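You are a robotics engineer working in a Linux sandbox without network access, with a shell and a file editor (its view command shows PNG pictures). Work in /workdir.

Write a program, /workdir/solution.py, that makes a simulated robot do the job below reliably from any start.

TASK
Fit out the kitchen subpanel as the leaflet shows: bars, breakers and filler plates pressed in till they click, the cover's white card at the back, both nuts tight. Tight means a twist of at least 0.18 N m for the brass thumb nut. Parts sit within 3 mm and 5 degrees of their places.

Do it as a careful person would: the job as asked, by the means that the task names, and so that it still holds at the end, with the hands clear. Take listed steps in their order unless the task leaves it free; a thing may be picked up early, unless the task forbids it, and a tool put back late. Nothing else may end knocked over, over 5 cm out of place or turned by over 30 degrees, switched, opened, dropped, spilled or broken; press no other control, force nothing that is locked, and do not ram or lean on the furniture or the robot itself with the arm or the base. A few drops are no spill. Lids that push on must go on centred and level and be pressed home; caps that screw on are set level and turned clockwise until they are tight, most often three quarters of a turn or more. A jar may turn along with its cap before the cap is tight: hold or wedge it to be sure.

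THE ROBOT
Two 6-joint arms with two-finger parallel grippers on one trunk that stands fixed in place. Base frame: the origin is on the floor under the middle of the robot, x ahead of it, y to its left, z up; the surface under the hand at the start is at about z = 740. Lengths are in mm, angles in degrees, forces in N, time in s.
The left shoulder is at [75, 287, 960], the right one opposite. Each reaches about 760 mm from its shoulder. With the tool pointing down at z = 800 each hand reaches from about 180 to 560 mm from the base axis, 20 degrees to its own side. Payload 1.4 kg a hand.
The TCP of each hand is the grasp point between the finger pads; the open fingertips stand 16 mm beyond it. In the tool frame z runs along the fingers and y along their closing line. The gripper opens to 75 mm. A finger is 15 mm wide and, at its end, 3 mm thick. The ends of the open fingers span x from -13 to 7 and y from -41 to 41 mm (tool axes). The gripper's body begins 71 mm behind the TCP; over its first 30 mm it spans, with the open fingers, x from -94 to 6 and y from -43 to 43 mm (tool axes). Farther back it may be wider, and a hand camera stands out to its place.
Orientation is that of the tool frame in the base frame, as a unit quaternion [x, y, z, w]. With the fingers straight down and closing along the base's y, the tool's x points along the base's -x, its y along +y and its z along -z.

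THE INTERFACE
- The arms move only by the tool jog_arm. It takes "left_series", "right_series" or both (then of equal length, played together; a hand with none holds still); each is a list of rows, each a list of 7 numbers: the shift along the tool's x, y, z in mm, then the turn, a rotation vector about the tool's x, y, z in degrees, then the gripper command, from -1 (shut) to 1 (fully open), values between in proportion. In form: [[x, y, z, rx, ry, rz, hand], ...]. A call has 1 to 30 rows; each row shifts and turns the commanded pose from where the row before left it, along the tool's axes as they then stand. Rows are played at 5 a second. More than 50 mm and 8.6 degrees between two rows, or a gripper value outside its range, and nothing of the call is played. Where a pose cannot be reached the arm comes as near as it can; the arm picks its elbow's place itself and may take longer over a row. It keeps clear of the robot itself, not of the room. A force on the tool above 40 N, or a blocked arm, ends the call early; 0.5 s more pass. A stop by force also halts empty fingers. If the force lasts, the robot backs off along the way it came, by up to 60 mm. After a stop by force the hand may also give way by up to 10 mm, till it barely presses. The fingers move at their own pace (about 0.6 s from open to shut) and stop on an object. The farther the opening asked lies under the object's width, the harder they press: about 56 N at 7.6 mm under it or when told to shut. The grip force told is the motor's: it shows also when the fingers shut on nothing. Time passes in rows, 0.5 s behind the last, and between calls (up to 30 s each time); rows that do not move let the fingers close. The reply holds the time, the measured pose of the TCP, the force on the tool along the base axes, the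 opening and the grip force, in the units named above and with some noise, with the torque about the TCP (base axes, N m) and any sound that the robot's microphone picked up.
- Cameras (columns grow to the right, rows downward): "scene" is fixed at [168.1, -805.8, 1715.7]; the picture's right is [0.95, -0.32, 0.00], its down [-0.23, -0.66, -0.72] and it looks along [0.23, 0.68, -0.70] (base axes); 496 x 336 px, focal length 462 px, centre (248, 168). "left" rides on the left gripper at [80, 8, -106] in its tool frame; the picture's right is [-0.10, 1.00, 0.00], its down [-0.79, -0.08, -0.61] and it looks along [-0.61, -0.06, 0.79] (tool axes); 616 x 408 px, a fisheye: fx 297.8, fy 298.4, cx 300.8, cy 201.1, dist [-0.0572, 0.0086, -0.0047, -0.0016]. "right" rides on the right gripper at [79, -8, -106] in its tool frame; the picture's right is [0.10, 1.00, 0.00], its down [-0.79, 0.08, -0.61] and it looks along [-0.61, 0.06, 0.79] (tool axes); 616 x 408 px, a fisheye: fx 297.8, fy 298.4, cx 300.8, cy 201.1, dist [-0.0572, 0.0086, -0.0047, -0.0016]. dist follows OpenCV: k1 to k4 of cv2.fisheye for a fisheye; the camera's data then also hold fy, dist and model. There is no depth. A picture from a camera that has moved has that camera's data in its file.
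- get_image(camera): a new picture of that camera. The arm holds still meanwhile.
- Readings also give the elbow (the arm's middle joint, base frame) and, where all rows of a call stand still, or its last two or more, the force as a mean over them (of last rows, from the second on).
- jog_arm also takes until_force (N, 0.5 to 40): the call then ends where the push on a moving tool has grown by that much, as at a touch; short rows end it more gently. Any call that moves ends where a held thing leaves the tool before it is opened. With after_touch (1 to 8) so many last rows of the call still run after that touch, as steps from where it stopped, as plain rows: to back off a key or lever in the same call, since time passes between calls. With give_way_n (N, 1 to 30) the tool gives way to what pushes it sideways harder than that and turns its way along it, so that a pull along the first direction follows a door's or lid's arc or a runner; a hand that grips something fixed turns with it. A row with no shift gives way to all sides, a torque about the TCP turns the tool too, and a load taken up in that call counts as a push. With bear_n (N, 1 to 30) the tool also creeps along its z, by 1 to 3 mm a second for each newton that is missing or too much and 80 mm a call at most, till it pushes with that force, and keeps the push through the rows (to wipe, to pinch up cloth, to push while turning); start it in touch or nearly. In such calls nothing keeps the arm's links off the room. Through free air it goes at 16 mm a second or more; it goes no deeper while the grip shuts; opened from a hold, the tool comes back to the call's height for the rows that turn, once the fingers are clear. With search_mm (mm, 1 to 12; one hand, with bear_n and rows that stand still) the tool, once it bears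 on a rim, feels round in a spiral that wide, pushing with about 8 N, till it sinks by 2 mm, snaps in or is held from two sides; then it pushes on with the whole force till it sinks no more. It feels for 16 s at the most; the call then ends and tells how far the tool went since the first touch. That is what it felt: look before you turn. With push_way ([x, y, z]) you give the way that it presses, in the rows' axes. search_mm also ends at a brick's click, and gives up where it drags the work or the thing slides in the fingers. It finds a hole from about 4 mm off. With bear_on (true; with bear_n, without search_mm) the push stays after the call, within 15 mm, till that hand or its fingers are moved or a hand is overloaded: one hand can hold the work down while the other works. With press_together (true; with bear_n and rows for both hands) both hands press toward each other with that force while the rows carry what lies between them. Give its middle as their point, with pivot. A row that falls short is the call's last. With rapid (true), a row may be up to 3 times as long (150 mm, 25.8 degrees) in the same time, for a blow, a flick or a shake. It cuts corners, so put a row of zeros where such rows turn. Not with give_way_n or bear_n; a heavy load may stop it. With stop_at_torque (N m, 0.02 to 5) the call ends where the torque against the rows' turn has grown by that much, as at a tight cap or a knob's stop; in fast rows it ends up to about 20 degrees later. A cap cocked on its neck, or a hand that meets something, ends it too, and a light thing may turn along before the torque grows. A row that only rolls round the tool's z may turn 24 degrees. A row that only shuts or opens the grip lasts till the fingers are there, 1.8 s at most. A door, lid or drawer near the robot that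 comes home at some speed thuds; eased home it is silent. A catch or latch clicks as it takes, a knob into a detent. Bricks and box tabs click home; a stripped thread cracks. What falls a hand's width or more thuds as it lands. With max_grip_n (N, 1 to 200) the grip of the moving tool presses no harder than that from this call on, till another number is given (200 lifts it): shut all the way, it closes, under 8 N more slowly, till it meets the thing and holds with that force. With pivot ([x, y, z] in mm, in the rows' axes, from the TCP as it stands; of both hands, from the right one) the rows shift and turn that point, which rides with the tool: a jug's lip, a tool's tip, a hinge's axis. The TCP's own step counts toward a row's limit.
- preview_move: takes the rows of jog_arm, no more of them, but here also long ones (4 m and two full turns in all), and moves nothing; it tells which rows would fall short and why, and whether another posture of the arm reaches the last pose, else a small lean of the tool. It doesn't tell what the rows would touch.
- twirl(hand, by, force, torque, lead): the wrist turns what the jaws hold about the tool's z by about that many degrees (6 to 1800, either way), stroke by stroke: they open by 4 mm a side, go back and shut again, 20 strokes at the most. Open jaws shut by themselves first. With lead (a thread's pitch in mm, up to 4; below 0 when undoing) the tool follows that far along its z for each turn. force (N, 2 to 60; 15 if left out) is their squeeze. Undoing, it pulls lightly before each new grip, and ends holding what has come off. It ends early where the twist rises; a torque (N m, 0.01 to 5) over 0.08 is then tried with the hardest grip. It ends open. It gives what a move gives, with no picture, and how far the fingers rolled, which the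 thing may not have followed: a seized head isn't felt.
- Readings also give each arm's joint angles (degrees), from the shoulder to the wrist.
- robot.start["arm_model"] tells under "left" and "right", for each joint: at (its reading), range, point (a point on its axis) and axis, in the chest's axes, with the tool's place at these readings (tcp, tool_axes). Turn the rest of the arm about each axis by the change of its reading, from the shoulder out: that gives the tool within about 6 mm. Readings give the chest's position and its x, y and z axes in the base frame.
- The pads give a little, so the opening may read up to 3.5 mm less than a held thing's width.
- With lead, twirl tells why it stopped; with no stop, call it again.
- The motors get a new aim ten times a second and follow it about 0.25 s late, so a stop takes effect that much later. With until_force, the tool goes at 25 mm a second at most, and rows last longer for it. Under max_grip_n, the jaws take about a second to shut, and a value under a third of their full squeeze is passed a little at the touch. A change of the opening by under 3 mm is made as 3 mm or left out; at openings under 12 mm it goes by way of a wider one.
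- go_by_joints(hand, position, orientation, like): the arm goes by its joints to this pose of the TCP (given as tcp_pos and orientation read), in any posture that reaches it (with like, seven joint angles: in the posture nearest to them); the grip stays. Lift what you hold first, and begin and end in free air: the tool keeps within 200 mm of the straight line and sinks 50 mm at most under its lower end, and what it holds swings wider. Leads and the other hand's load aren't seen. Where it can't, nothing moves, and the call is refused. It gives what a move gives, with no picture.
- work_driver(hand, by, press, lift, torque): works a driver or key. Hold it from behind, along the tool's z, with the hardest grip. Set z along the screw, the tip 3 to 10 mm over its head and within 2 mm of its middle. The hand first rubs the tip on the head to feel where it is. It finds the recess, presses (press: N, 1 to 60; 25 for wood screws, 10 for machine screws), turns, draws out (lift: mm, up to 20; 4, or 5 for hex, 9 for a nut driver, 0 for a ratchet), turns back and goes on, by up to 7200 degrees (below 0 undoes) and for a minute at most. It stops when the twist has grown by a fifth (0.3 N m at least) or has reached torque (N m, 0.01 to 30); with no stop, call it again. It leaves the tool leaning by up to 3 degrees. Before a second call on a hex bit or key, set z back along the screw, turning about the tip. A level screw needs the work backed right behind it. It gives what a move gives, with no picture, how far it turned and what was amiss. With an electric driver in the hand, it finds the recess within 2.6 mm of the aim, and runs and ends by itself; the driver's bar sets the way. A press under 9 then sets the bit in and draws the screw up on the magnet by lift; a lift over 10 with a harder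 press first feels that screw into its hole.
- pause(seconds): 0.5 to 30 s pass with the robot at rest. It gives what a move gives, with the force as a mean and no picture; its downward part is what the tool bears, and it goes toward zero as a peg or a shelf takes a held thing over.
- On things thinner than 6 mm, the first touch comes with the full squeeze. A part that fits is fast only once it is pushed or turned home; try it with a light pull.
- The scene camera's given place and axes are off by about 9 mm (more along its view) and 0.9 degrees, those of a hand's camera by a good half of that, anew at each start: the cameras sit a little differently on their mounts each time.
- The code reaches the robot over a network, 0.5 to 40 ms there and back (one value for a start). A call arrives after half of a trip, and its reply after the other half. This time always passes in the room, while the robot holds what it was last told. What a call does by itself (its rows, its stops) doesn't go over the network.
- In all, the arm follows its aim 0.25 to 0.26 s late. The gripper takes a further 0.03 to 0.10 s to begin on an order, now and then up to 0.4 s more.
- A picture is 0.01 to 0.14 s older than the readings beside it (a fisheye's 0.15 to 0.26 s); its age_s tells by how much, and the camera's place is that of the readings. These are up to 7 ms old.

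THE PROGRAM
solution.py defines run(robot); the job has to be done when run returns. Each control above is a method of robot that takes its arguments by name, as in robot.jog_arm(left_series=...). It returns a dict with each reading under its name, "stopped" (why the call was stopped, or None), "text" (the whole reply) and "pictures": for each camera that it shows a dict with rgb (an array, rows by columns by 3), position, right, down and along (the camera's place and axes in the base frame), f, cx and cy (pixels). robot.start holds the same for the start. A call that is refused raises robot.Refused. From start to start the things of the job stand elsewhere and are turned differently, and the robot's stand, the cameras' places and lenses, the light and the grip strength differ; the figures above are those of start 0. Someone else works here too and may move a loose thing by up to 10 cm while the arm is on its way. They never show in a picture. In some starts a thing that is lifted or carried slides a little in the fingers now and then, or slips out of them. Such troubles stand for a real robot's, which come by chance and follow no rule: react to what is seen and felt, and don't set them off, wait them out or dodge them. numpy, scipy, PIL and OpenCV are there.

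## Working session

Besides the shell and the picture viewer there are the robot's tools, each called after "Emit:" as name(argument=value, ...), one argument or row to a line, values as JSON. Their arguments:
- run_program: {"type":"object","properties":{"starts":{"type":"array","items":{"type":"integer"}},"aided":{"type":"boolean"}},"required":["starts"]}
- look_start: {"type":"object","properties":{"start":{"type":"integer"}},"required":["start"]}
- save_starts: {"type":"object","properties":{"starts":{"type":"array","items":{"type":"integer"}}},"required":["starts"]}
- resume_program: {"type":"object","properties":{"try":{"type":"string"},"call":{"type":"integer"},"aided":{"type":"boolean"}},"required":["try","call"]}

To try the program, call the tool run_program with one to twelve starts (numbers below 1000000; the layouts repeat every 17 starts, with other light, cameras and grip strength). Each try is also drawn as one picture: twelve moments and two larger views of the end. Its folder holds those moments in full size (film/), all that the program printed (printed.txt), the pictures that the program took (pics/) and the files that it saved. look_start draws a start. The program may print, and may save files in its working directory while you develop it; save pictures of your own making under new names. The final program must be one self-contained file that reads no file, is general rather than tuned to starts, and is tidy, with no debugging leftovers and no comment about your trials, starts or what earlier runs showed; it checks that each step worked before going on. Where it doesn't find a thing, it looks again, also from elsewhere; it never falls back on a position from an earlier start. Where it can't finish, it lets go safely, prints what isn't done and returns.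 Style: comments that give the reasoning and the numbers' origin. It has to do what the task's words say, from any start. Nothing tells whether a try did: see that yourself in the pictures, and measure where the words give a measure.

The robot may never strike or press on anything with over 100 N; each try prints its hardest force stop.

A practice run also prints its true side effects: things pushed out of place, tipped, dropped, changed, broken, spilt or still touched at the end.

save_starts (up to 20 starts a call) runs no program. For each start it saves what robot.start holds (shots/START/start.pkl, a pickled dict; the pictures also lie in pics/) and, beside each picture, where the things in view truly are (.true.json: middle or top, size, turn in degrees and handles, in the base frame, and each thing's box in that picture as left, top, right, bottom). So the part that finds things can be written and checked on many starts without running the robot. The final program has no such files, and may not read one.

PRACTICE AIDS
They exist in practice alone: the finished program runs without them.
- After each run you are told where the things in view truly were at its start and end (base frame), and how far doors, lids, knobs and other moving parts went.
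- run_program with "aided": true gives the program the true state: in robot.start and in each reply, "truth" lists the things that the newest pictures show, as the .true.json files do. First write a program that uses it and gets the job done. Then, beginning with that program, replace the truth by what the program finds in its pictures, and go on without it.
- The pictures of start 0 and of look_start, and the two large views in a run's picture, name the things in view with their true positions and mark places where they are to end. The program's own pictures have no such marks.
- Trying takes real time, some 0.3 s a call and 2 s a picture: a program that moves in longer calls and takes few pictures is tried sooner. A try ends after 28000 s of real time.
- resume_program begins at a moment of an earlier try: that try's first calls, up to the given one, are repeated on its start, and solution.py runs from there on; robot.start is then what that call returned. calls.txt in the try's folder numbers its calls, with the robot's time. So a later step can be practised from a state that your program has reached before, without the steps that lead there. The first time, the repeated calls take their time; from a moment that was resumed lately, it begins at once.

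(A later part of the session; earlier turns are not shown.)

```bash
cd /workdir; cat tools/mkd.sh; cat tools/mk.sh; wc -l src/*.py; tools/mkd.sh; wc -l solution.py; ls runs | tail -12
```

```text
#!/bin/bash
# solution.py = modules + dev tracing (+ extra files)
/workdir/tools/mk.sh; cat /workdir/tools/sol.py /workdir/tools/dev.py /workdir/tools/trace.py "$@" > /workdir/solution.py; python3 -c "exec(open('/workdir/solution.py').read())"
#!/bin/bash
# concatenates the source modules into tools/sol.py
cat /workdir/src/[0-9]*.py > /workdir/tools/sol.py
   153 src/10_geometry.py
   100 src/20_shapes.py
   118 src/30_models.py
   225 src/40_vision.py
   170 src/45_search.py
   133 src/50_belief.py
   234 src/60_arm.py
   276 src/70_world.py
   319 src/80_plan.py
   253 src/85_handle.py
   288 src/90_job.py
  2269 total
2396 solution.py
025_start1
025_start5
026_start1
027_start0
027_start1
027_start2
027_start3
027_start4
027_start6
027_start7
027_start8
028_start0
```

```bash
cd /workdir; cat src/90_job.py
```

```text
# ---------------------------------------------------------------------------------------------
# The job
# ---------------------------------------------------------------------------------------------

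# A part's place in the enclosure's frame, and heights over it (mm): where the part is clear of its
# neighbours, where it is 4 mm clear of its own pins, stab or studs, and where it rests once it has found them.
Seat = collections.namedtuple("Seat", "name pose clear hover rests clicks")
COVER_TOP = RIM + 2.5
BREAKER_SLOTS = {1.5: "black", 3: "red", 4: "red", 5: "yellow", 7: "blue", 8: "green", 9: "blue"}  # as the leaflet shows
FILLER_SLOTS = (6, 10)
NUT_RESTS = 5.5  # height at which a nut meets its stud's thread, whose pitch is 1 mm


def leaflet_steps(way):
    """The seats, step by step; way (1 or -1) is the direction in which the row of breakers grows."""
    def slot(number, height):
        return shift((number - 5.5) * SLOT_PITCH, 0, height)

    return [
        [Seat("neutral bar", shift(0, 66, 4), 26, 12, 1.3, True), Seat("ground bar", shift(0, -66, 4), 26, 12, 1.3, True)],
        [Seat(BREAKER_SLOTS[number] + " breaker", slot(number, 8.5), 72, 13, 1.3, True)
         for number in sorted(BREAKER_SLOTS)[::way]],
        [Seat("cover", shift(z=RIM), 34, 20, 0, False)],
        [Seat("nut", shift(*k * STUD, COVER_TOP), 31, 17, NUT_RESTS, False) for k in (-1, 1)],
        [Seat("filler", slot(number, COVER_TOP - 7), 32, 18, 1.3, True) for number in FILLER_SLOTS],
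    ]


class Fitter(Handler):
    def offset(self, thing, place):
        """How far a part's foot is at the most to the side of its place in the enclosure, and how high its middle is over it."""
        foot = np.vstack([thing.shape.middle, thing.shape.corners[thing.shape.corners[:, Z] < 0.5]])
        off = carry(inverse(self.enclosure.pose) @ thing.pose, foot) - carry(place, foot)
        return np.linalg.norm(off[1:, :2], axis=1).max(), off[0, Z]

    def over(self, arm, place, height, aside=0):
        """The tool's pose that holds the part so high over its place."""
        return self.enclosure.pose @ shift(aside, 0, height) @ place @ inverse(arm.held.local)

    def line_up(self, arm, place, hover):
        """Come down in stairs, correcting at each: friction lets a small move land true only while the arm keeps sinking."""
        for slack in np.linspace(1.3, 2.4, 12):  # the parts' lead-ins take 2 mm
            height = self.offset(arm.held, place)[1]
            if height < hover + 1:
                height = hover + 22
                arm.line(self.over(arm, place, height))
            height = np.clip(height - 4, hover - 1, hover + 9)
            arm.line(self.over(arm, place, height))
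            self.check(arm, self.panel)
            aside, height = self.offset(arm.held, place)
            # The cover's holes have no lead-in, so it mustn't drift on the last stretch.
            if aside < slack and (height < hover + 2.5 or arm.held is not self.cover):
                return

    def insert(self, arm, seat, place):
        """Set the held part on its seat. A light push lets its lead-in find the way; only then comes the firm one."""
        thing, hover = arm.held, seat.hover
        # Breakers stand 1.4 mm apart. One comes down 4 mm away from its neighbour; between two, it is lined up over them.
        apart = [other.local[X, 3] - place[X, 3] for other in self.named("breaker") if other.parent is self.enclosure]
        sides = [np.sign(x) for x in apart if abs(x) < 30 and seat.name.endswith("breaker")]
        aside, hover = -4 * sum(sides), 62 if len(sides) == 2 else seat.hover
        self.travel(arm, self.over(arm, place, seat.clear, aside))
        self.check(arm, self.panel)
        arm.line(self.over(arm, place, seat.clear, aside))
        self.check(arm, self.panel)
        if aside:
            arm.home_in(self.over(arm, place, seat.clear - 4, aside), 2.5, 1)
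            arm.line(self.over(arm, place, hover + 12, aside))
            self.check(arm, self.panel)
        arm.clicked = False
        # What is seen may be a millimetre off, so further tries aim a little to each side.
        for x, y in ((0, 0), (0, 0), (1.3, 0), (-1.3, 0), (0, 1.3), (0, -1.3)):
            aim = shift(x, y) @ place
            self.line_up(arm, aim, hover)
            arm.follow([self.over(arm, aim, seat.rests - 10)], 5)  # 10 mm too deep makes a push of about 4 N
            self.belief.loosen(self.panel, self.panel.sliding(0.3))
            self.check(arm, self.panel)
            aside, height = self.offset(thing, place)
            arm.ease()
            # Clips take up to 25 N. A part that is two degrees aslant doesn't click, so the second push rocks it.
            for force, rock in ((24, 0), (30, 2.5)):
                if seat.clicks and not arm.clicked and aside < 4 and height < seat.rests + 6:
                    arm.press(force, rock)
                    self.belief.loosen(self.panel, self.panel.sliding(force / 30))
            if arm.clicked if seat.clicks else aside < 4 and height < seat.rests + 4:
                return self.leave_seated(arm, seat, place)
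            arm.line(shift(z=hover + 18 - height) @ arm.pose)
        return False

    def leave_seated(self, arm, seat, place):
        """Let go and look. A click vouches for a part; any other counts as loose again unless it is seen to sit."""
        thing = arm.held
        self.let_go(arm, self.enclosure)
        place = place @ shift(z=0 if seat.clicks else seat.rests)
        thing.put(place, self.enclosure, spread(0.4, np.degrees(0.5 / thing.shape.radius)))
        arm.line(shift(z=30) @ arm.pose)
        self.rise(arm)
        fit = self.look(arm)[thing]
        if not arm.clicked if seat.clicks else fit.size > 20 and fit.match < 0.35:
            thing.hand_over(None, thing.sliding(3))
            self.lost.add(thing)
        return True

    def longest_stroke(self, nut):
        """The arm, and the tool's poses round a nut (in the enclosure's frame), that turn it the farthest clockwise."""
        terrain, yaws, options = Terrain(self.known(nut)), np.arange(360, 0, -7.5), []
        table = grasps("nut")
        for grasp in table.pose[(table.family == 0) & (table.pose[:, Z, Z] < -0.6)]:
            tools = shift(*nut.local[:2, 3], COVER_TOP) @ turn(Z, yaws) @ grasp
            free = terrain.crowding(self.enclosure.pose @ tools, np.full(len(yaws), 25.2), np.full(len(yaws), 25.2 + GAPE), 3) < np.inf
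            for arm in self.arms.values():
                fine = free & (strain(arm, self.enclosure.pose @ tools, NUT_RESTS, 2.5) < np.inf)
                runs = np.cumprod([np.roll(fine, -k) for k in range(len(yaws) - 1)], 0).sum(0)
                options.append((runs.max() + 10 * -grasp[Z, Z] - grasp[Z, 3] / 3, arm, np.roll(tools, -runs.argmax(), 0)[:runs.max()]))
        _, arm, tools = max(options, key=lambda option: option[0] if len(option[2]) > 3 else -99)
        if len(tools) <= 3:
            raise Setback("a stud is out of reach")
        return arm, tools[:28]

    def tighten(self, nut):
        """Turn it stroke by stroke till it is down on the cover and the twist has grown to 0.3 N m."""
        arm, stroke = self.longest_stroke(nut)

        def tools(lift=0):
            return list(self.enclosure.pose @ shift(z=lift + max(nut.local[Z, 3] - COVER_TOP, 0)) @ stroke)

        self.rise(arm)
        arm.set_opening(25 + GAPE, wait=False)
        self.travel(arm, tools()[0])
        self.check(arm, self.panel)
        self.descend(arm, lambda height: tools(height)[0], 18, self.panel)
        stops = 0
        for _ in range(int(3600 / (7.5 * (len(stroke) - 1))) + 4):  # six turns bring it down; ten are allowed
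            arm.set_opening(0)
            if abs(arm.opening - 24.7) > 3:
                arm.set_opening(25 + GAPE)
                raise Setback("the fingers didn't close on the nut as expected")
            stops = 0 if arm.follow(tools()[1:], may_stop=True, stop_at_torque=0.3) else stops + 1
            arm.set_opening(25 + GAPE)
            reached = np.argmin([gap(arm.pose, tool)[1] for tool in tools()])
            nut.local = shift(z=-min(7.5 * reached / 360, max(nut.local[Z, 3] - COVER_TOP, 0))) @ nut.local
            self.belief.loosen(nut, spread([0, 0, 0.3], 0))
            self.belief.loosen(self.panel, self.panel.sliding(0.5))
            self.check(arm, self.panel)
            # One stop may be a snag. Tight is what stops the next stroke too, within its first 60 degrees.
            if stops > 1 and reached <= 8 and nut.local[Z, 3] < COVER_TOP + 2:
                return
            arm.follow(tools()[reached::-1])
            arm.home_in(tools()[0], 2, 1)
        raise Setback("the nut doesn't get tight")

    def next_hop(self, thing, seat, failures):
        router = Router(self, thing, failures)
        hop = router.hop_to_seat(self.enclosure.pose @ seat.pose @ thing.kind.sameness, seat.clear - 14)
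        if hop is None and thing.name.endswith("bar") and thing.pose[Z, Z] < 0.5:
            hop = router.hop_upright()
        return hop

    def advance(self, thing, hop, seat, failures):
        """Do the next half of a hop: take the part, or bring it. A grasp that fails gets dearer for the next plan."""
        arm = hop.arm
        if thing.parent is None:
            failures[arm, hop.family] += 1
            failures[arm, hop.family] -= 1 if not self.take(thing, hop) else 0.7
            failures[arm, -1] = 0
        elif hop.final:
            places = seat.pose @ thing.kind.sameness
            if not self.insert(arm, seat, min(places, key=lambda place: gap(self.enclosure.pose @ place, hop.target)[1])):
                failures[arm, -1] = 1
                raise Setback("it doesn't go home")
        else:
            self.set_down(arm, hop.target)

    def choose_part(self, seat, failures):
        """The part for a seat, with its next hop: the one in hand, else the nearest loose one that can be brought."""
        held = [arm.held for arm in self.arms.values() if arm.held]
        loose = [thing for thing in self.named(seat.name) if thing.parent is None and thing not in self.lost]
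        for thing in held or sorted(loose, key=lambda thing: np.linalg.norm(thing.middle - self.enclosure.middle)):
            if thing.name == seat.name and (hop := self.next_hop(thing, seat, failures)):
                return thing, hop
        failures["plan"] += 1
        for thing in held:
            self.put_back(thing.parent)
        for thing in () if held else loose:  # perhaps it was misjudged from afar
            self.lost.add(thing)
            self.find_in(thing, self.views_of(thing.middle))
        if not loose + held and failures["plan"] == 1:
            self.survey()
        raise Setback(f"no way to bring a {seat.name} to its place")

    def occupant(self, seat):
        return next((thing for thing in self.named(seat.name) if thing.parent is self.enclosure
                     and np.linalg.norm((thing.local - seat.pose)[:2, 3]) < 9), None)

    def install(self, seat, failures):
        """One step toward getting the seat its part; tells whether that is done."""
        if not self.occupant(seat):
            self.advance(*self.choose_part(seat, failures), seat, failures)
        thing = self.occupant(seat)
        if thing and seat.name == "nut":
            self.tighten(thing)
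        if thing is self.cover:
            thing.hand_over(None, 0)
            self.enclosure.hand_over(thing, 0)
        return thing is not None

    def within_easy_reach(self, seat):
        """Whether some grasp gets a part to the seat with the hand leaning 30 degrees at most, and the joints with room."""
        goals = self.enclosure.pose @ seat.pose @ KINDS[seat.name].sameness[:2]
        tools = (goals[:, None] @ grasps(seat.name).pose).reshape(-1, 4, 4)
        return any(np.isfinite(strain(arm, tools[tools[:, Z, Z] < -0.86], seat.clear, 3)).any() for arm in self.arms.values())

    def draw_near(self, seats, failures):
        """If a seat is far off, hook the shut fingers behind a wall of the open enclosure and pull it up to 45 mm nearer."""
        enclosure, arm = self.enclosure, self.nearest_arm(self.enclosure.middle)
        if self.panel is not enclosure or failures["pull"] > 1 or all(map(self.within_easy_reach, seats)):
            return True
        around, terrain = Terrain([other for other in self.known() if other.root is not enclosure]), Terrain(self.known())
        outward, foot = unit((enclosure.middle - arm.base[:3, 3])[:2]), carry(enclosure.pose, skin(enclosure.shape))
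        # The fingers' flat front starts 6 mm from the wall and reaches 25 mm below its rim.
        hooks = turn(Z, [0, 90, 180, 270]) @ shift(14 - enclosure.shape.high[[X, Y, X, Y]], 0, RIM - 25 + FINGER_TIP) @ DOWN
        for hook in sorted(hooks, key=lambda hook: (enclosure.pose @ hook)[:2, X] @ outward)[:2]:
            tools, way = enclosure.pose @ hook @ shift([0, 51]), (enclosure.pose @ hook)[:3, X] * (1, 1, 0)
            if (way[:2] @ outward < -0.4 and around.clearance(foot + 45 * way, around.ROOMY) > -2
                    and strain(arm, tools).max() + terrain.crowding(tools[:1], np.zeros(1), np.zeros(1))[0] < np.inf):
                break
        else:
            return True
        failures["pull"] += 1
        self.rise(arm)
        arm.set_opening(0, wait=False)
        self.travel(arm, tools[0])
        self.check(arm, enclosure)
        self.descend(arm, lambda height: shift(z=height) @ enclosure.pose @ hook, 32, enclosure)
        arm.follow([enclosure.pose @ hook @ shift(51)], 5)
        arm.ease()
        pulled = (arm.pose - enclosure.pose @ hook)[:3, 3] @ way - 6
        enclosure.local = shift(*max(pulled, 0) * way) @ enclosure.local
        self.belief.loosen(enclosure, enclosure.sliding(5))
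        arm.line(shift(z=40) @ enclosure.pose @ hook)
        self.rise(arm)
        self.look(arm)
        arm.set_opening(75)
        return False

    def shut_in(self, thing):
        """Whether the panel, once its cover is on, would keep both hands from a loose thing that lies close behind it."""
        if thing in self.lost or np.abs(carry(inverse(self.enclosure.pose), thing.middle)[:2]).max() > 300:
            return False
        router = Router(self, thing, collections.Counter())
        router.terrain = Terrain([Body(self.cover.shape, self.enclosure.pose @ shift(z=RIM + 5))])
        return np.isinf(router.costs_at(thing.pose, router.margins, 15)).all()

    def fetch(self, thing, failures):
        """One step toward bringing out a thing that would be shut in; tells whether that is done."""
        if thing.parent is None and not self.shut_in(thing):
            return True
        hop = Router(self, thing, failures).hop_into_the_open()
        if hop is None:
            raise Setback(f"no way to fetch the {thing.name}")
        self.advance(thing, hop, None, failures)
        return False

    def work(self):
        """Gives the seats that are left empty. Within a step the order is free, so a part that is hemmed in may wait."""
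        self.insist(self.survey)
        if self.enclosure in self.lost:
            return sum(leaflet_steps(1), [])
        for thing in self.named("nut") + self.named("filler"):
            self.persist(functools.partial(self.fetch, thing), 3)
        outward = self.enclosure.middle - self.nearest_arm(self.enclosure.middle).base[:3, 3]
        steps = leaflet_steps(1 if outward[:2] @ self.enclosure.pose[:2, X] > 0 else -1)
        while steps:
            for patience in (3, 6):
                self.persist(functools.partial(self.draw_near, sum(steps, [])), 1)
                steps[0] = [seat for seat in steps[0] if not self.persist(functools.partial(self.install, seat), patience)]
            if steps[0]:
                break
            steps.pop(0)
        return sum(steps, [])


def run(robot):
    fitter = Fitter(robot)
    missing = fitter.work()
    for arm in fitter.arms.values():
        fitter.insist(fitter.park, arm)
    print("Not done: " + ", ".join(seat.name for seat in missing) if missing else "The subpanel is fitted out.")
```

Emit:
run_program(
  starts=[9,10,11,12,13,14,15,16],
  aided=true,
)

```text
start 9: the program ran to its end; ended at 1653 s after 1003 calls; force stops 0; side effects: none; picture: runs/029_start9/film.png
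truly, at the start (base frame, mm): subpanel enclosure middle [408.0, 201.0, 775.0], turned 110.0 degrees; subpanel cover middle [367.0, 568.0, 753.0], turned -75.0 degrees; black double breaker middle [221.0, -18.0, 765.0], turned 180.0 degrees; red single breaker middle [405.0, -17.0, 782.0], turned -90.0 degrees; red single breaker middle [295.0, -150.0, 782.0], turned -90.0 degrees; yellow single breaker middle [405.0, -123.0, 782.0], turned -90.0 degrees; blue single breaker middle [228.0, -122.0, 757.0], turned 180.0 degrees; green single breaker middle [405.0, -70.0, 782.0], turned -90.0 degrees; blue single breaker middle [295.0, -205.0, 782.0], turned -90.0 degrees; white neutral bar middle [480.0, -68.0, 761.0], turned -90.0 degrees; green ground bar middle [520.0, -175.0, 761.0], turned -90.0 degrees; white filler plate middle [397.0, -170.0, 756.0], turned -90.0 degrees; white filler plate middle [397.0, -220.0, 756.0], turned -90.0 degrees; brass thumb nut middle [462.0, -185.0, 757.0], turned 66.0 degrees; brass thumb nut middle [523.0, -30.0, 757.0], turned -90.0 degrees; breaker carrier middle [390.0, -115.0, 748.0], turned -90.0 degrees
truly, at the end (base frame, mm): subpanel enclosure middle [408.0, 201.0, 775.0], turned 110.0 degrees; subpanel cover middle [408.0, 202.0, 808.0], turned 110.0 degrees; black double breaker middle [434.0, 130.0, 782.0], turned 110.0 degrees; red single breaker middle [418.0, 174.0, 782.0], turned 111.0 degrees; red single breaker middle [424.0, 157.0, 782.0], turned 110.0 degrees; yellow single breaker middle [411.0, 192.0, 782.0], turned 111.0 degrees; blue single breaker middle [398.0, 228.0, 782.0], turned 110.0 degrees; green single breaker middle [392.0, 246.0, 782.0], turned 110.0 degrees; blue single breaker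 middle [385.0, 264.0, 782.0], turned 110.0 degrees; white filler plate middle [405.0, 211.0, 799.0], turned -70.0 degrees; white filler plate middle [379.0, 283.0, 799.0], turned -71.0 degrees; brass thumb nut middle [294.0, 279.0, 805.0], turned 5.0 degrees; breaker carrier middle [390.0, -115.0, 748.0], turned -90.0 degrees
Setback: no way to bring a blue breaker to its place
Setback: no way to bring a blue breaker to its place
Setback: stopped in row 5 (left hand): the held thing left the tool; the commanded pose is now the measured one
Setback: the red breaker slipped out of the fingers
Setback: the hand didn't get down
Setback: the hand didn't get down
Setback: the hand didn't get down
Setback: it doesn't go home
The subpanel is fitted out.

start 10: the program ran to its end; ended at 1410 s after 841 calls; force stops 0; side effects: none; picture: runs/029_start10/film.png
truly, at the start (base frame, mm): subpanel enclosure middle [441.0, 292.0, 775.0], turned 24.0 degrees; subpanel cover middle [464.0, 626.0, 753.0], turned 97.0 degrees; black double breaker middle [345.0, 73.0, 782.0], turned -90.0 degrees; red single breaker middle [455.0, 83.0, 782.0], turned -90.0 degrees; red single breaker middle [345.0, -50.0, 782.0], turned -90.0 degrees; yellow single breaker middle [455.0, -23.0, 782.0], turned -90.0 degrees; blue single breaker middle [345.0, 5.0, 782.0], turned -90.0 degrees; green single breaker middle [455.0, 30.0, 782.0], turned -90.0 degrees; blue single breaker middle [345.0, -105.0, 782.0], turned -90.0 degrees; white neutral bar middle [530.0, 32.0, 761.0], turned -90.0 degrees; green ground bar middle [632.0, -57.0, 751.0], turned 52.0 degrees; white filler plate middle [447.0, -70.0, 756.0], turned -90.0 degrees; white filler plate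 middle [464.0, -125.0, 756.0], turned -99.0 degrees; brass thumb nut middle [523.0, -110.0, 757.0], turned -90.0 degrees; brass thumb nut middle [613.0, 112.0, 748.0], turned -174.0 degrees; breaker carrier middle [440.0, -15.0, 748.0], turned -90.0 degrees
truly, at the end (base frame, mm): subpanel enclosure middle [441.0, 292.0, 775.0], turned 24.0 degrees; subpanel cover middle [443.0, 292.0, 808.0], turned 24.0 degrees; black double breaker middle [372.0, 262.0, 782.0], turned 23.0 degrees; red single breaker middle [398.0, 273.0, 782.0], turned 24.0 degrees; red single breaker middle [415.0, 281.0, 782.0], turned 23.0 degrees; yellow single breaker middle [433.0, 288.0, 782.0], turned 24.0 degrees; blue single breaker middle [468.0, 304.0, 782.0], turned 23.0 degrees; green single breaker middle [485.0, 311.0, 782.0], turned 24.0 degrees; blue single breaker middle [502.0, 319.0, 782.0], turned 23.0 degrees; white filler plate middle [451.0, 296.0, 799.0], turned 24.0 degrees; white filler plate middle [521.0, 326.0, 799.0], turned 24.0 degrees; brass thumb nut middle [512.0, 410.0, 805.0], turned 149.0 degrees; brass thumb nut middle [371.0, 174.0, 805.0], turned -139.0 degrees
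Setback: stopped in row 5 (left hand): the held thing left the tool; the commanded pose is now the measured one
Setback: the ground bar slipped out of the fingers
Setback: the nut isn't where it was
Setback: it doesn't go home
The subpanel is fitted out.

start 11: the program ran to its end; ended at 1550 s after 925 calls; force stops 0; side effects: none; picture: runs/029_start11/film.png
truly, at the start (base frame, mm): subpanel enclosure middle [424.0, 195.0, 775.0], turned -91.0 degrees; subpanel cover middle [458.0, 480.0, 753.0], turned -4.0 degrees; black double breaker middle [345.0, -27.0, 782.0], turned -90.0 degrees; red single breaker middle [419.0, 28.0, 773.0], turned -100.0 degrees; red single breaker middle [345.0, -150.0, 782.0], turned -90.0 degrees; yellow single breaker middle [455.0, -123.0, 782.0], turned -90.0 degrees; blue single breaker middle [284.0, -90.0, 758.0], turned 180.0 degrees; green single breaker middle [455.0, -70.0, 782.0], turned -90.0 degrees; blue single breaker middle [345.0, -205.0, 782.0], turned -90.0 degrees; white neutral bar middle [530.0, -68.0, 761.0], turned -90.0 degrees; green ground bar middle [611.0, -194.0, 755.0], turned -178.0 degrees; white filler plate middle [447.0, -170.0, 756.0], turned -90.0 degrees; white filler plate middle [447.0, -220.0, 756.0], turned -90.0 degrees; brass thumb nut middle [523.0, -210.0, 757.0], turned -90.0 degrees; brass thumb nut middle [573.0, -30.0, 757.0], turned -90.0 degrees; breaker carrier middle [440.0, -115.0, 748.0], turned -90.0 degrees
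truly, at the end (base frame, mm): subpanel enclosure middle [424.0, 196.0, 775.0], turned -91.0 degrees; subpanel cover middle [424.0, 195.0, 808.0], turned -91.0 degrees; black double breaker middle [426.0, 272.0, 782.0], turned -91.0 degrees; red single breaker middle [425.0, 243.0, 782.0], turned -91.0 degrees; red single breaker middle [425.0, 224.0, 782.0], turned -91.0 degrees; yellow single breaker middle [424.0, 205.0, 782.0], turned -91.0 degrees; blue single breaker middle [424.0, 167.0, 782.0], turned -91.0 degrees; green single breaker middle [423.0, 148.0, 782.0], turned -91.0 degrees; blue single breaker middle [423.0, 129.0, 782.0], turned -91.0 degrees; white filler plate middle [423.0, 185.0, 799.0], turned 89.0 degrees; white filler plate middle [422.0, 109.0, 799.0], turned -92.0 degrees; brass thumb nut middle [502.0, 82.0, 805.0], turned -123.0 degrees; brass thumb nut middle [346.0, 309.0, 805.0], turned 7.0 degrees; breaker carrier middle [440.0, -115.0, 748.0], turned -90.0 degrees
Setback: it doesn't go home
Setback: it doesn't go home
The subpanel is fitted out.

start 12: the program ran to its end; ended at 1222 s after 696 calls; force stops 0; side effects: none; picture: runs/029_start12/film.png
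truly, at the start (base frame, mm): subpanel enclosure middle [459.0, 303.0, 775.0], turned 95.0 degrees; subpanel cover middle [453.0, 630.0, 753.0], turned 168.0 degrees; black double breaker middle [279.0, 108.0, 767.0], turned -180.0 degrees; red single breaker middle [455.0, 83.0, 782.0], turned -90.0 degrees; red single breaker middle [345.0, -50.0, 782.0], turned -90.0 degrees; yellow single breaker middle [455.0, -23.0, 782.0], turned -90.0 degrees; blue single breaker middle [345.0, 5.0, 782.0], turned -90.0 degrees; green single breaker middle [455.0, 30.0, 782.0], turned -90.0 degrees; blue single breaker middle [345.0, -105.0, 782.0], turned -90.0 degrees; white neutral bar middle [530.0, 32.0, 761.0], turned -90.0 degrees; green ground bar middle [622.0, -48.0, 753.0], turned -33.0 degrees; white filler plate middle [447.0, -70.0, 756.0], turned -90.0 degrees; white filler plate middle [471.0, -119.0, 756.0], turned 54.0 degrees; brass thumb nut middle [523.0, -110.0, 757.0], turned -90.0 degrees; brass thumb nut middle [573.0, 70.0, 757.0], turned -90.0 degrees; breaker carrier middle [440.0, -15.0, 748.0], turned -90.0 degrees
truly, at the end (base frame, mm): subpanel enclosure middle [460.0, 303.0, 775.0], turned 95.0 degrees; subpanel cover middle [459.0, 302.0, 808.0], turned 95.0 degrees; black double breaker middle [466.0, 227.0, 782.0], turned 95.0 degrees; red single breaker middle [462.0, 274.0, 782.0], turned 95.0 degrees; red single breaker middle [464.0, 255.0, 782.0], turned 95.0 degrees; yellow single breaker middle [460.0, 293.0, 782.0], turned 95.0 degrees; blue single breaker middle [454.0, 369.0, 782.0], turned 95.0 degrees; green single breaker middle [456.0, 350.0, 782.0], turned 95.0 degrees; blue single breaker middle [457.0, 331.0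, 782.0], turned 95.0 degrees; white filler plate middle [459.0, 311.0, 799.0], turned -84.0 degrees; white filler plate middle [452.0, 387.0, 799.0], turned -85.0 degrees; brass thumb nut middle [370.0, 407.0, 805.0], turned 143.0 degrees; brass thumb nut middle [549.0, 198.0, 805.0], turned -80.0 degrees
Setback: the nut slipped out of the fingers
The subpanel is fitted out.

start 13: the program ran to its end; ended at 613 s after 313 calls; force stops 0; side effects: none; picture: runs/029_start13/film.png
truly, at the start (base frame, mm): subpanel enclosure middle [512.0, 234.0, 775.0], turned -86.0 degrees; subpanel cover middle [453.0, 597.0, 753.0], turned 74.0 degrees; black double breaker middle [324.0, 84.0, 763.0], turned 124.0 degrees; red single breaker middle [505.0, 33.0, 782.0], turned -90.0 degrees; red single breaker middle [395.0, -100.0, 782.0], turned -90.0 degrees; yellow single breaker middle [505.0, -73.0, 782.0], turned -90.0 degrees; blue single breaker middle [395.0, -45.0, 782.0], turned -90.0 degrees; green single breaker middle [505.0, -20.0, 782.0], turned -90.0 degrees; blue single breaker middle [395.0, -155.0, 782.0], turned -90.0 degrees; white neutral bar middle [580.0, -18.0, 761.0], turned -90.0 degrees; green ground bar middle [671.0, -96.0, 753.0], turned -134.0 degrees; white filler plate middle [497.0, -120.0, 756.0], turned -90.0 degrees; white filler plate middle [497.0, -170.0, 756.0], turned -90.0 degrees; brass thumb nut middle [563.0, -156.0, 757.0], turned 138.0 degrees; brass thumb nut middle [683.0, 152.0, 748.0], turned -107.0 degrees; breaker carrier middle [490.0, -65.0, 748.0], turned -90.0 degrees
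truly, at the end (base frame, mm): subpanel enclosure middle [512.0, 234.0, 775.0], turned -86.0 degrees; subpanel cover middle [521.0, 577.0, 753.0], turned 74.0 degrees; black double breaker middle [324.0, 84.0, 763.0], turned 124.0 degrees; red single breaker middle [505.0, 33.0, 782.0], turned -90.0 degrees; red single breaker middle [395.0, -100.0, 782.0], turned -90.0 degrees; yellow single breaker middle [505.0, -73.0, 782.0], turned -90.0 degrees; blue single breaker middle [395.0, -45.0, 782.0], turned -90.0 degrees; green single breaker middle [505.0, -20.0, 782.0], turned -90.0 degrees; blue single breaker middle [395.0, -155.0, 782.0], turned -90.0 degrees; white neutral bar middle [575.0, -18.0, 761.0], turned -85.0 degrees; green ground bar middle [446.0, 229.0, 756.0], turned -85.0 degrees; white filler plate middle [497.0, -120.0, 756.0], turned -90.0 degrees; white filler plate middle [497.0, -170.0, 756.0], turned -90.0 degrees; brass thumb nut middle [563.0, -156.0, 757.0], turned 138.0 degrees; brass thumb nut middle [619.0, 24.0, 757.0], turned -154.0 degrees
Setback: no way to bring a neutral bar to its place
Setback: no way to bring a neutral bar to its place
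Setback: no way to bring a neutral bar to its place
Setback: no way to bring a neutral bar to its place
Setback: stopped in row 3 (left hand): the held thing left the tool; the commanded pose is now the measured one
Setback: the ground bar slipped out of the fingers
Setback: no way to bring a neutral bar to its place
Setback: no way to bring a neutral bar to its place
Setback: no way to bring a neutral bar to its place
Setback: no way to bring a neutral bar to its place
Setback: no way to bring a neutral bar to its place
Setback: no way to bring a neutral bar to its place
Setback: no way to bring a neutral bar to its place
Not done: neutral bar, black breaker, red breaker, red breaker, yellow breaker, blue breaker, green breaker, blue breaker, cover, nut, nut, filler, filler

start 14: the program ran to its end; ended at 839 s after 430 calls; force stops 0; side effects: none; picture: runs/029_start14/film.png
truly, at the start (base frame, mm): subpanel enclosure middle [460.0, 316.0, 775.0], turned 178.0 degrees; subpanel cover middle [461.0, 609.0, 753.0], turned 8.0 degrees; black double breaker middle [347.0, 140.0, 764.0], turned 119.0 degrees; red single breaker middle [461.0, 161.0, 773.0], turned -112.0 degrees; red single breaker middle [395.0, -50.0, 782.0], turned -90.0 degrees; yellow single breaker middle [505.0, -23.0, 782.0], turned -90.0 degrees; blue single breaker middle [322.0, 51.0, 756.0], turned 180.0 degrees; green single breaker middle [505.0, 30.0, 782.0], turned -90.0 degrees; blue single breaker middle [395.0, -105.0, 782.0], turned -90.0 degrees; white neutral bar middle [580.0, 52.0, 757.0], turned -89.0 degrees; green ground bar middle [634.0, -89.0, 757.0], turned 114.0 degrees; white filler plate middle [497.0, -70.0, 756.0], turned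 -90.0 degrees; white filler plate middle [497.0, -120.0, 756.0], turned -90.0 degrees; brass thumb nut middle [573.0, -110.0, 757.0], turned -90.0 degrees; brass thumb nut middle [664.0, 163.0, 748.0], turned 40.0 degrees; breaker carrier middle [490.0, -15.0, 748.0], turned -90.0 degrees
truly, at the end (base frame, mm): subpanel enclosure middle [460.0, 316.0, 775.0], turned 178.0 degrees; subpanel cover middle [461.0, 609.0, 753.0], turned 8.0 degrees; black double breaker middle [347.0, 140.0, 764.0], turned 119.0 degrees; red single breaker middle [461.0, 161.0, 773.0], turned -112.0 degrees; red single breaker middle [395.0, -50.0, 782.0], turned -90.0 degrees; yellow single breaker middle [505.0, -23.0, 782.0], turned -90.0 degrees; blue single breaker middle [322.0, 51.0, 756.0], turned 180.0 degrees; green single breaker middle [505.0, 30.0, 782.0], turned -90.0 degrees; blue single breaker middle [395.0, -105.0, 782.0], turned -90.0 degrees; white neutral bar middle [406.0, 676.0, 750.0], turned 150.0 degrees; green ground bar middle [462.0, 382.0, 756.0], turned 179.0 degrees; white filler plate middle [497.0, -70.0, 756.0], turned -90.0 degrees; white filler plate middle [497.0, -120.0, 756.0], turned -90.0 degrees; brass thumb nut middle [573.0, -110.0, 757.0], turned -90.0 degrees; brass thumb nut middle [664.0, 163.0, 748.0], turned 40.0 degrees
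Setback: no way to bring a neutral bar to its place
Setback: no way to bring a neutral bar to its place
Setback: no way to bring a neutral bar to its place
Setback: no way to bring a neutral bar to its place
Setback: no way to bring a neutral bar to its place
Setback: no way to bring a neutral bar to its place
Setback: no way to bring a neutral bar to its place
Setback: no way to bring a neutral bar to its place
Setback: no way to bring a neutral bar to its place
Setback: no way to bring a neutral bar to its place
Setback: no way to bring a neutral bar to its place
Not done: neutral bar, blue breaker, green breaker, blue breaker, yellow breaker, red breaker, red breaker, black breaker, cover, nut, nut, filler, filler

start 15: the program ran to its end; ended at 1548 s after 913 calls; force stops 0; side effects: none; picture: runs/029_start15/film.png
truly, at the start (base frame, mm): subpanel enclosure middle [393.0, 180.0, 775.0], turned -8.0 degrees; subpanel cover middle [388.0, 515.0, 753.0], turned 36.0 degrees; black double breaker middle [283.0, -86.0, 782.0], turned -84.0 degrees; red single breaker middle [391.0, -65.0, 782.0], turned -84.0 degrees; red single breaker middle [295.0, -208.0, 782.0], turned -84.0 degrees; yellow single breaker middle [402.0, -170.0, 782.0], turned -84.0 degrees; blue single breaker middle [289.0, -153.0, 782.0], turned -84.0 degrees; green single breaker middle [396.0, -118.0, 782.0], turned -84.0 degrees; blue single breaker middle [300.0, -263.0, 782.0], turned -84.0 degrees; white neutral bar middle [471.0, -109.0, 761.0], turned -84.0 degrees; green ground bar middle [552.0, -198.0, 755.0], turned -110.0 degrees; white filler plate middle [373.0, -214.0, 756.0], turned 119.0 degrees; white filler plate middle [403.0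, -268.0, 756.0], turned -84.0 degrees; brass thumb nut middle [478.0, -250.0, 757.0], turned -84.0 degrees; brass thumb nut middle [556.0, 22.0, 748.0], turned 6.0 degrees; breaker carrier middle [386.0, -164.0, 748.0], turned -84.0 degrees
truly, at the end (base frame, mm): subpanel enclosure middle [391.0, 180.0, 775.0], turned -8.0 degrees; subpanel cover middle [392.0, 179.0, 808.0], turned -8.0 degrees; black double breaker middle [316.0, 190.0, 782.0], turned -8.0 degrees; red single breaker middle [344.0, 187.0, 782.0], turned -8.0 degrees; red single breaker middle [363.0, 184.0, 782.0], turned -8.0 degrees; yellow single breaker middle [382.0, 181.0, 782.0], turned -8.0 degrees; blue single breaker middle [419.0, 176.0, 782.0], turned -8.0 degrees; green single breaker middle [438.0, 174.0, 782.0], turned -8.0 degrees; blue single breaker middle [457.0, 171.0, 782.0], turned -8.0 degrees; white filler plate middle [401.0, 178.0, 799.0], turned 172.0 degrees; white filler plate middle [477.0, 168.0, 799.0], turned 173.0 degrees; brass thumb nut middle [513.0, 244.0, 805.0], turned -174.0 degrees; brass thumb nut middle [269.0, 116.0, 805.0], turned -168.0 degrees; breaker carrier middle [386.0, -164.0, 748.0], turned -84.0 degrees
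Setback: the hand didn't get down
Setback: no way to bring a neutral bar to its place
Setback: stopped in row 5 (left hand): the held thing left the tool; the commanded pose is now the measured one
Setback: the green breaker slipped out of the fingers
Setback: it doesn't go home
The subpanel is fitted out.

start 16: the program ran to its end; ended at 2071 s after 1211 calls; force stops 0; side effects: none; picture: runs/029_start16/film.png
truly, at the start (base frame, mm): subpanel enclosure middle [498.0, 238.0, 775.0], turned 21.0 degrees; subpanel cover middle [481.0, 610.0, 753.0], turned -109.0 degrees; black double breaker middle [395.0, 23.0, 782.0], turned -90.0 degrees; red single breaker middle [505.0, 33.0, 782.0], turned -90.0 degrees; red single breaker middle [395.0, -100.0, 782.0], turned -90.0 degrees; yellow single breaker middle [505.0, -73.0, 782.0], turned -90.0 degrees; blue single breaker middle [395.0, -45.0, 782.0], turned -90.0 degrees; green single breaker middle [505.0, -20.0, 782.0], turned -90.0 degrees; blue single breaker middle [395.0, -155.0, 782.0], turned -90.0 degrees; white neutral bar middle [580.0, -18.0, 761.0], turned -90.0 degrees; green ground bar middle [627.0, -152.0, 757.0], turned -60.0 degrees; white filler plate middle [497.0, -120.0, 756.0], turned -90.0 degrees; white filler plate middle [497.0, -170.0, 756.0], turned -90.0 degrees; brass thumb nut middle [573.0, -160.0, 757.0], turned -90.0 degrees; brass thumb nut middle [623.0, 20.0, 757.0], turned -90.0 degrees; breaker carrier middle [490.0, -65.0, 748.0], turned -90.0 degrees
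truly, at the end (base frame, mm): subpanel enclosure middle [498.0, 238.0, 775.0], turned 21.0 degrees; subpanel cover middle [499.0, 239.0, 808.0], turned 21.0 degrees; black double breaker middle [428.0, 210.0, 782.0], turned 22.0 degrees; red single breaker middle [454.0, 221.0, 782.0], turned 21.0 degrees; red single breaker middle [472.0, 227.0, 782.0], turned 21.0 degrees; yellow single breaker middle [490.0, 234.0, 782.0], turned 21.0 degrees; blue single breaker middle [525.0, 248.0, 782.0], turned 21.0 degrees; green single breaker middle [543.0, 255.0, 782.0], turned 21.0 degrees; blue single breaker middle [560.0, 262.0, 782.0], turned 22.0 degrees; white filler plate middle [579.0, 270.0, 799.0], turned -159.0 degrees; white filler plate middle [508.0, 242.0, 799.0], turned 21.0 degrees; brass thumb nut middle [574.0, 353.0, 805.0], turned -1.0 degrees
Setback: no way to bring a neutral bar to its place
Setback: the fingers closed to 0 mm on the neutral bar, not 8
Setback: stopped in row 5 (left hand): the held thing left the tool; the commanded pose is now the measured one
Setback: the red breaker slipped out of the fingers
Setback: it doesn't go home
Setback: stopped in row 8 (right hand): the held thing left the tool; the commanded pose is now the measured one
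Setback: the filler slipped out of the fingers
Setback: no way to bring a filler to its place
Setback: the hand didn't get down
The subpanel is fitted out.
```

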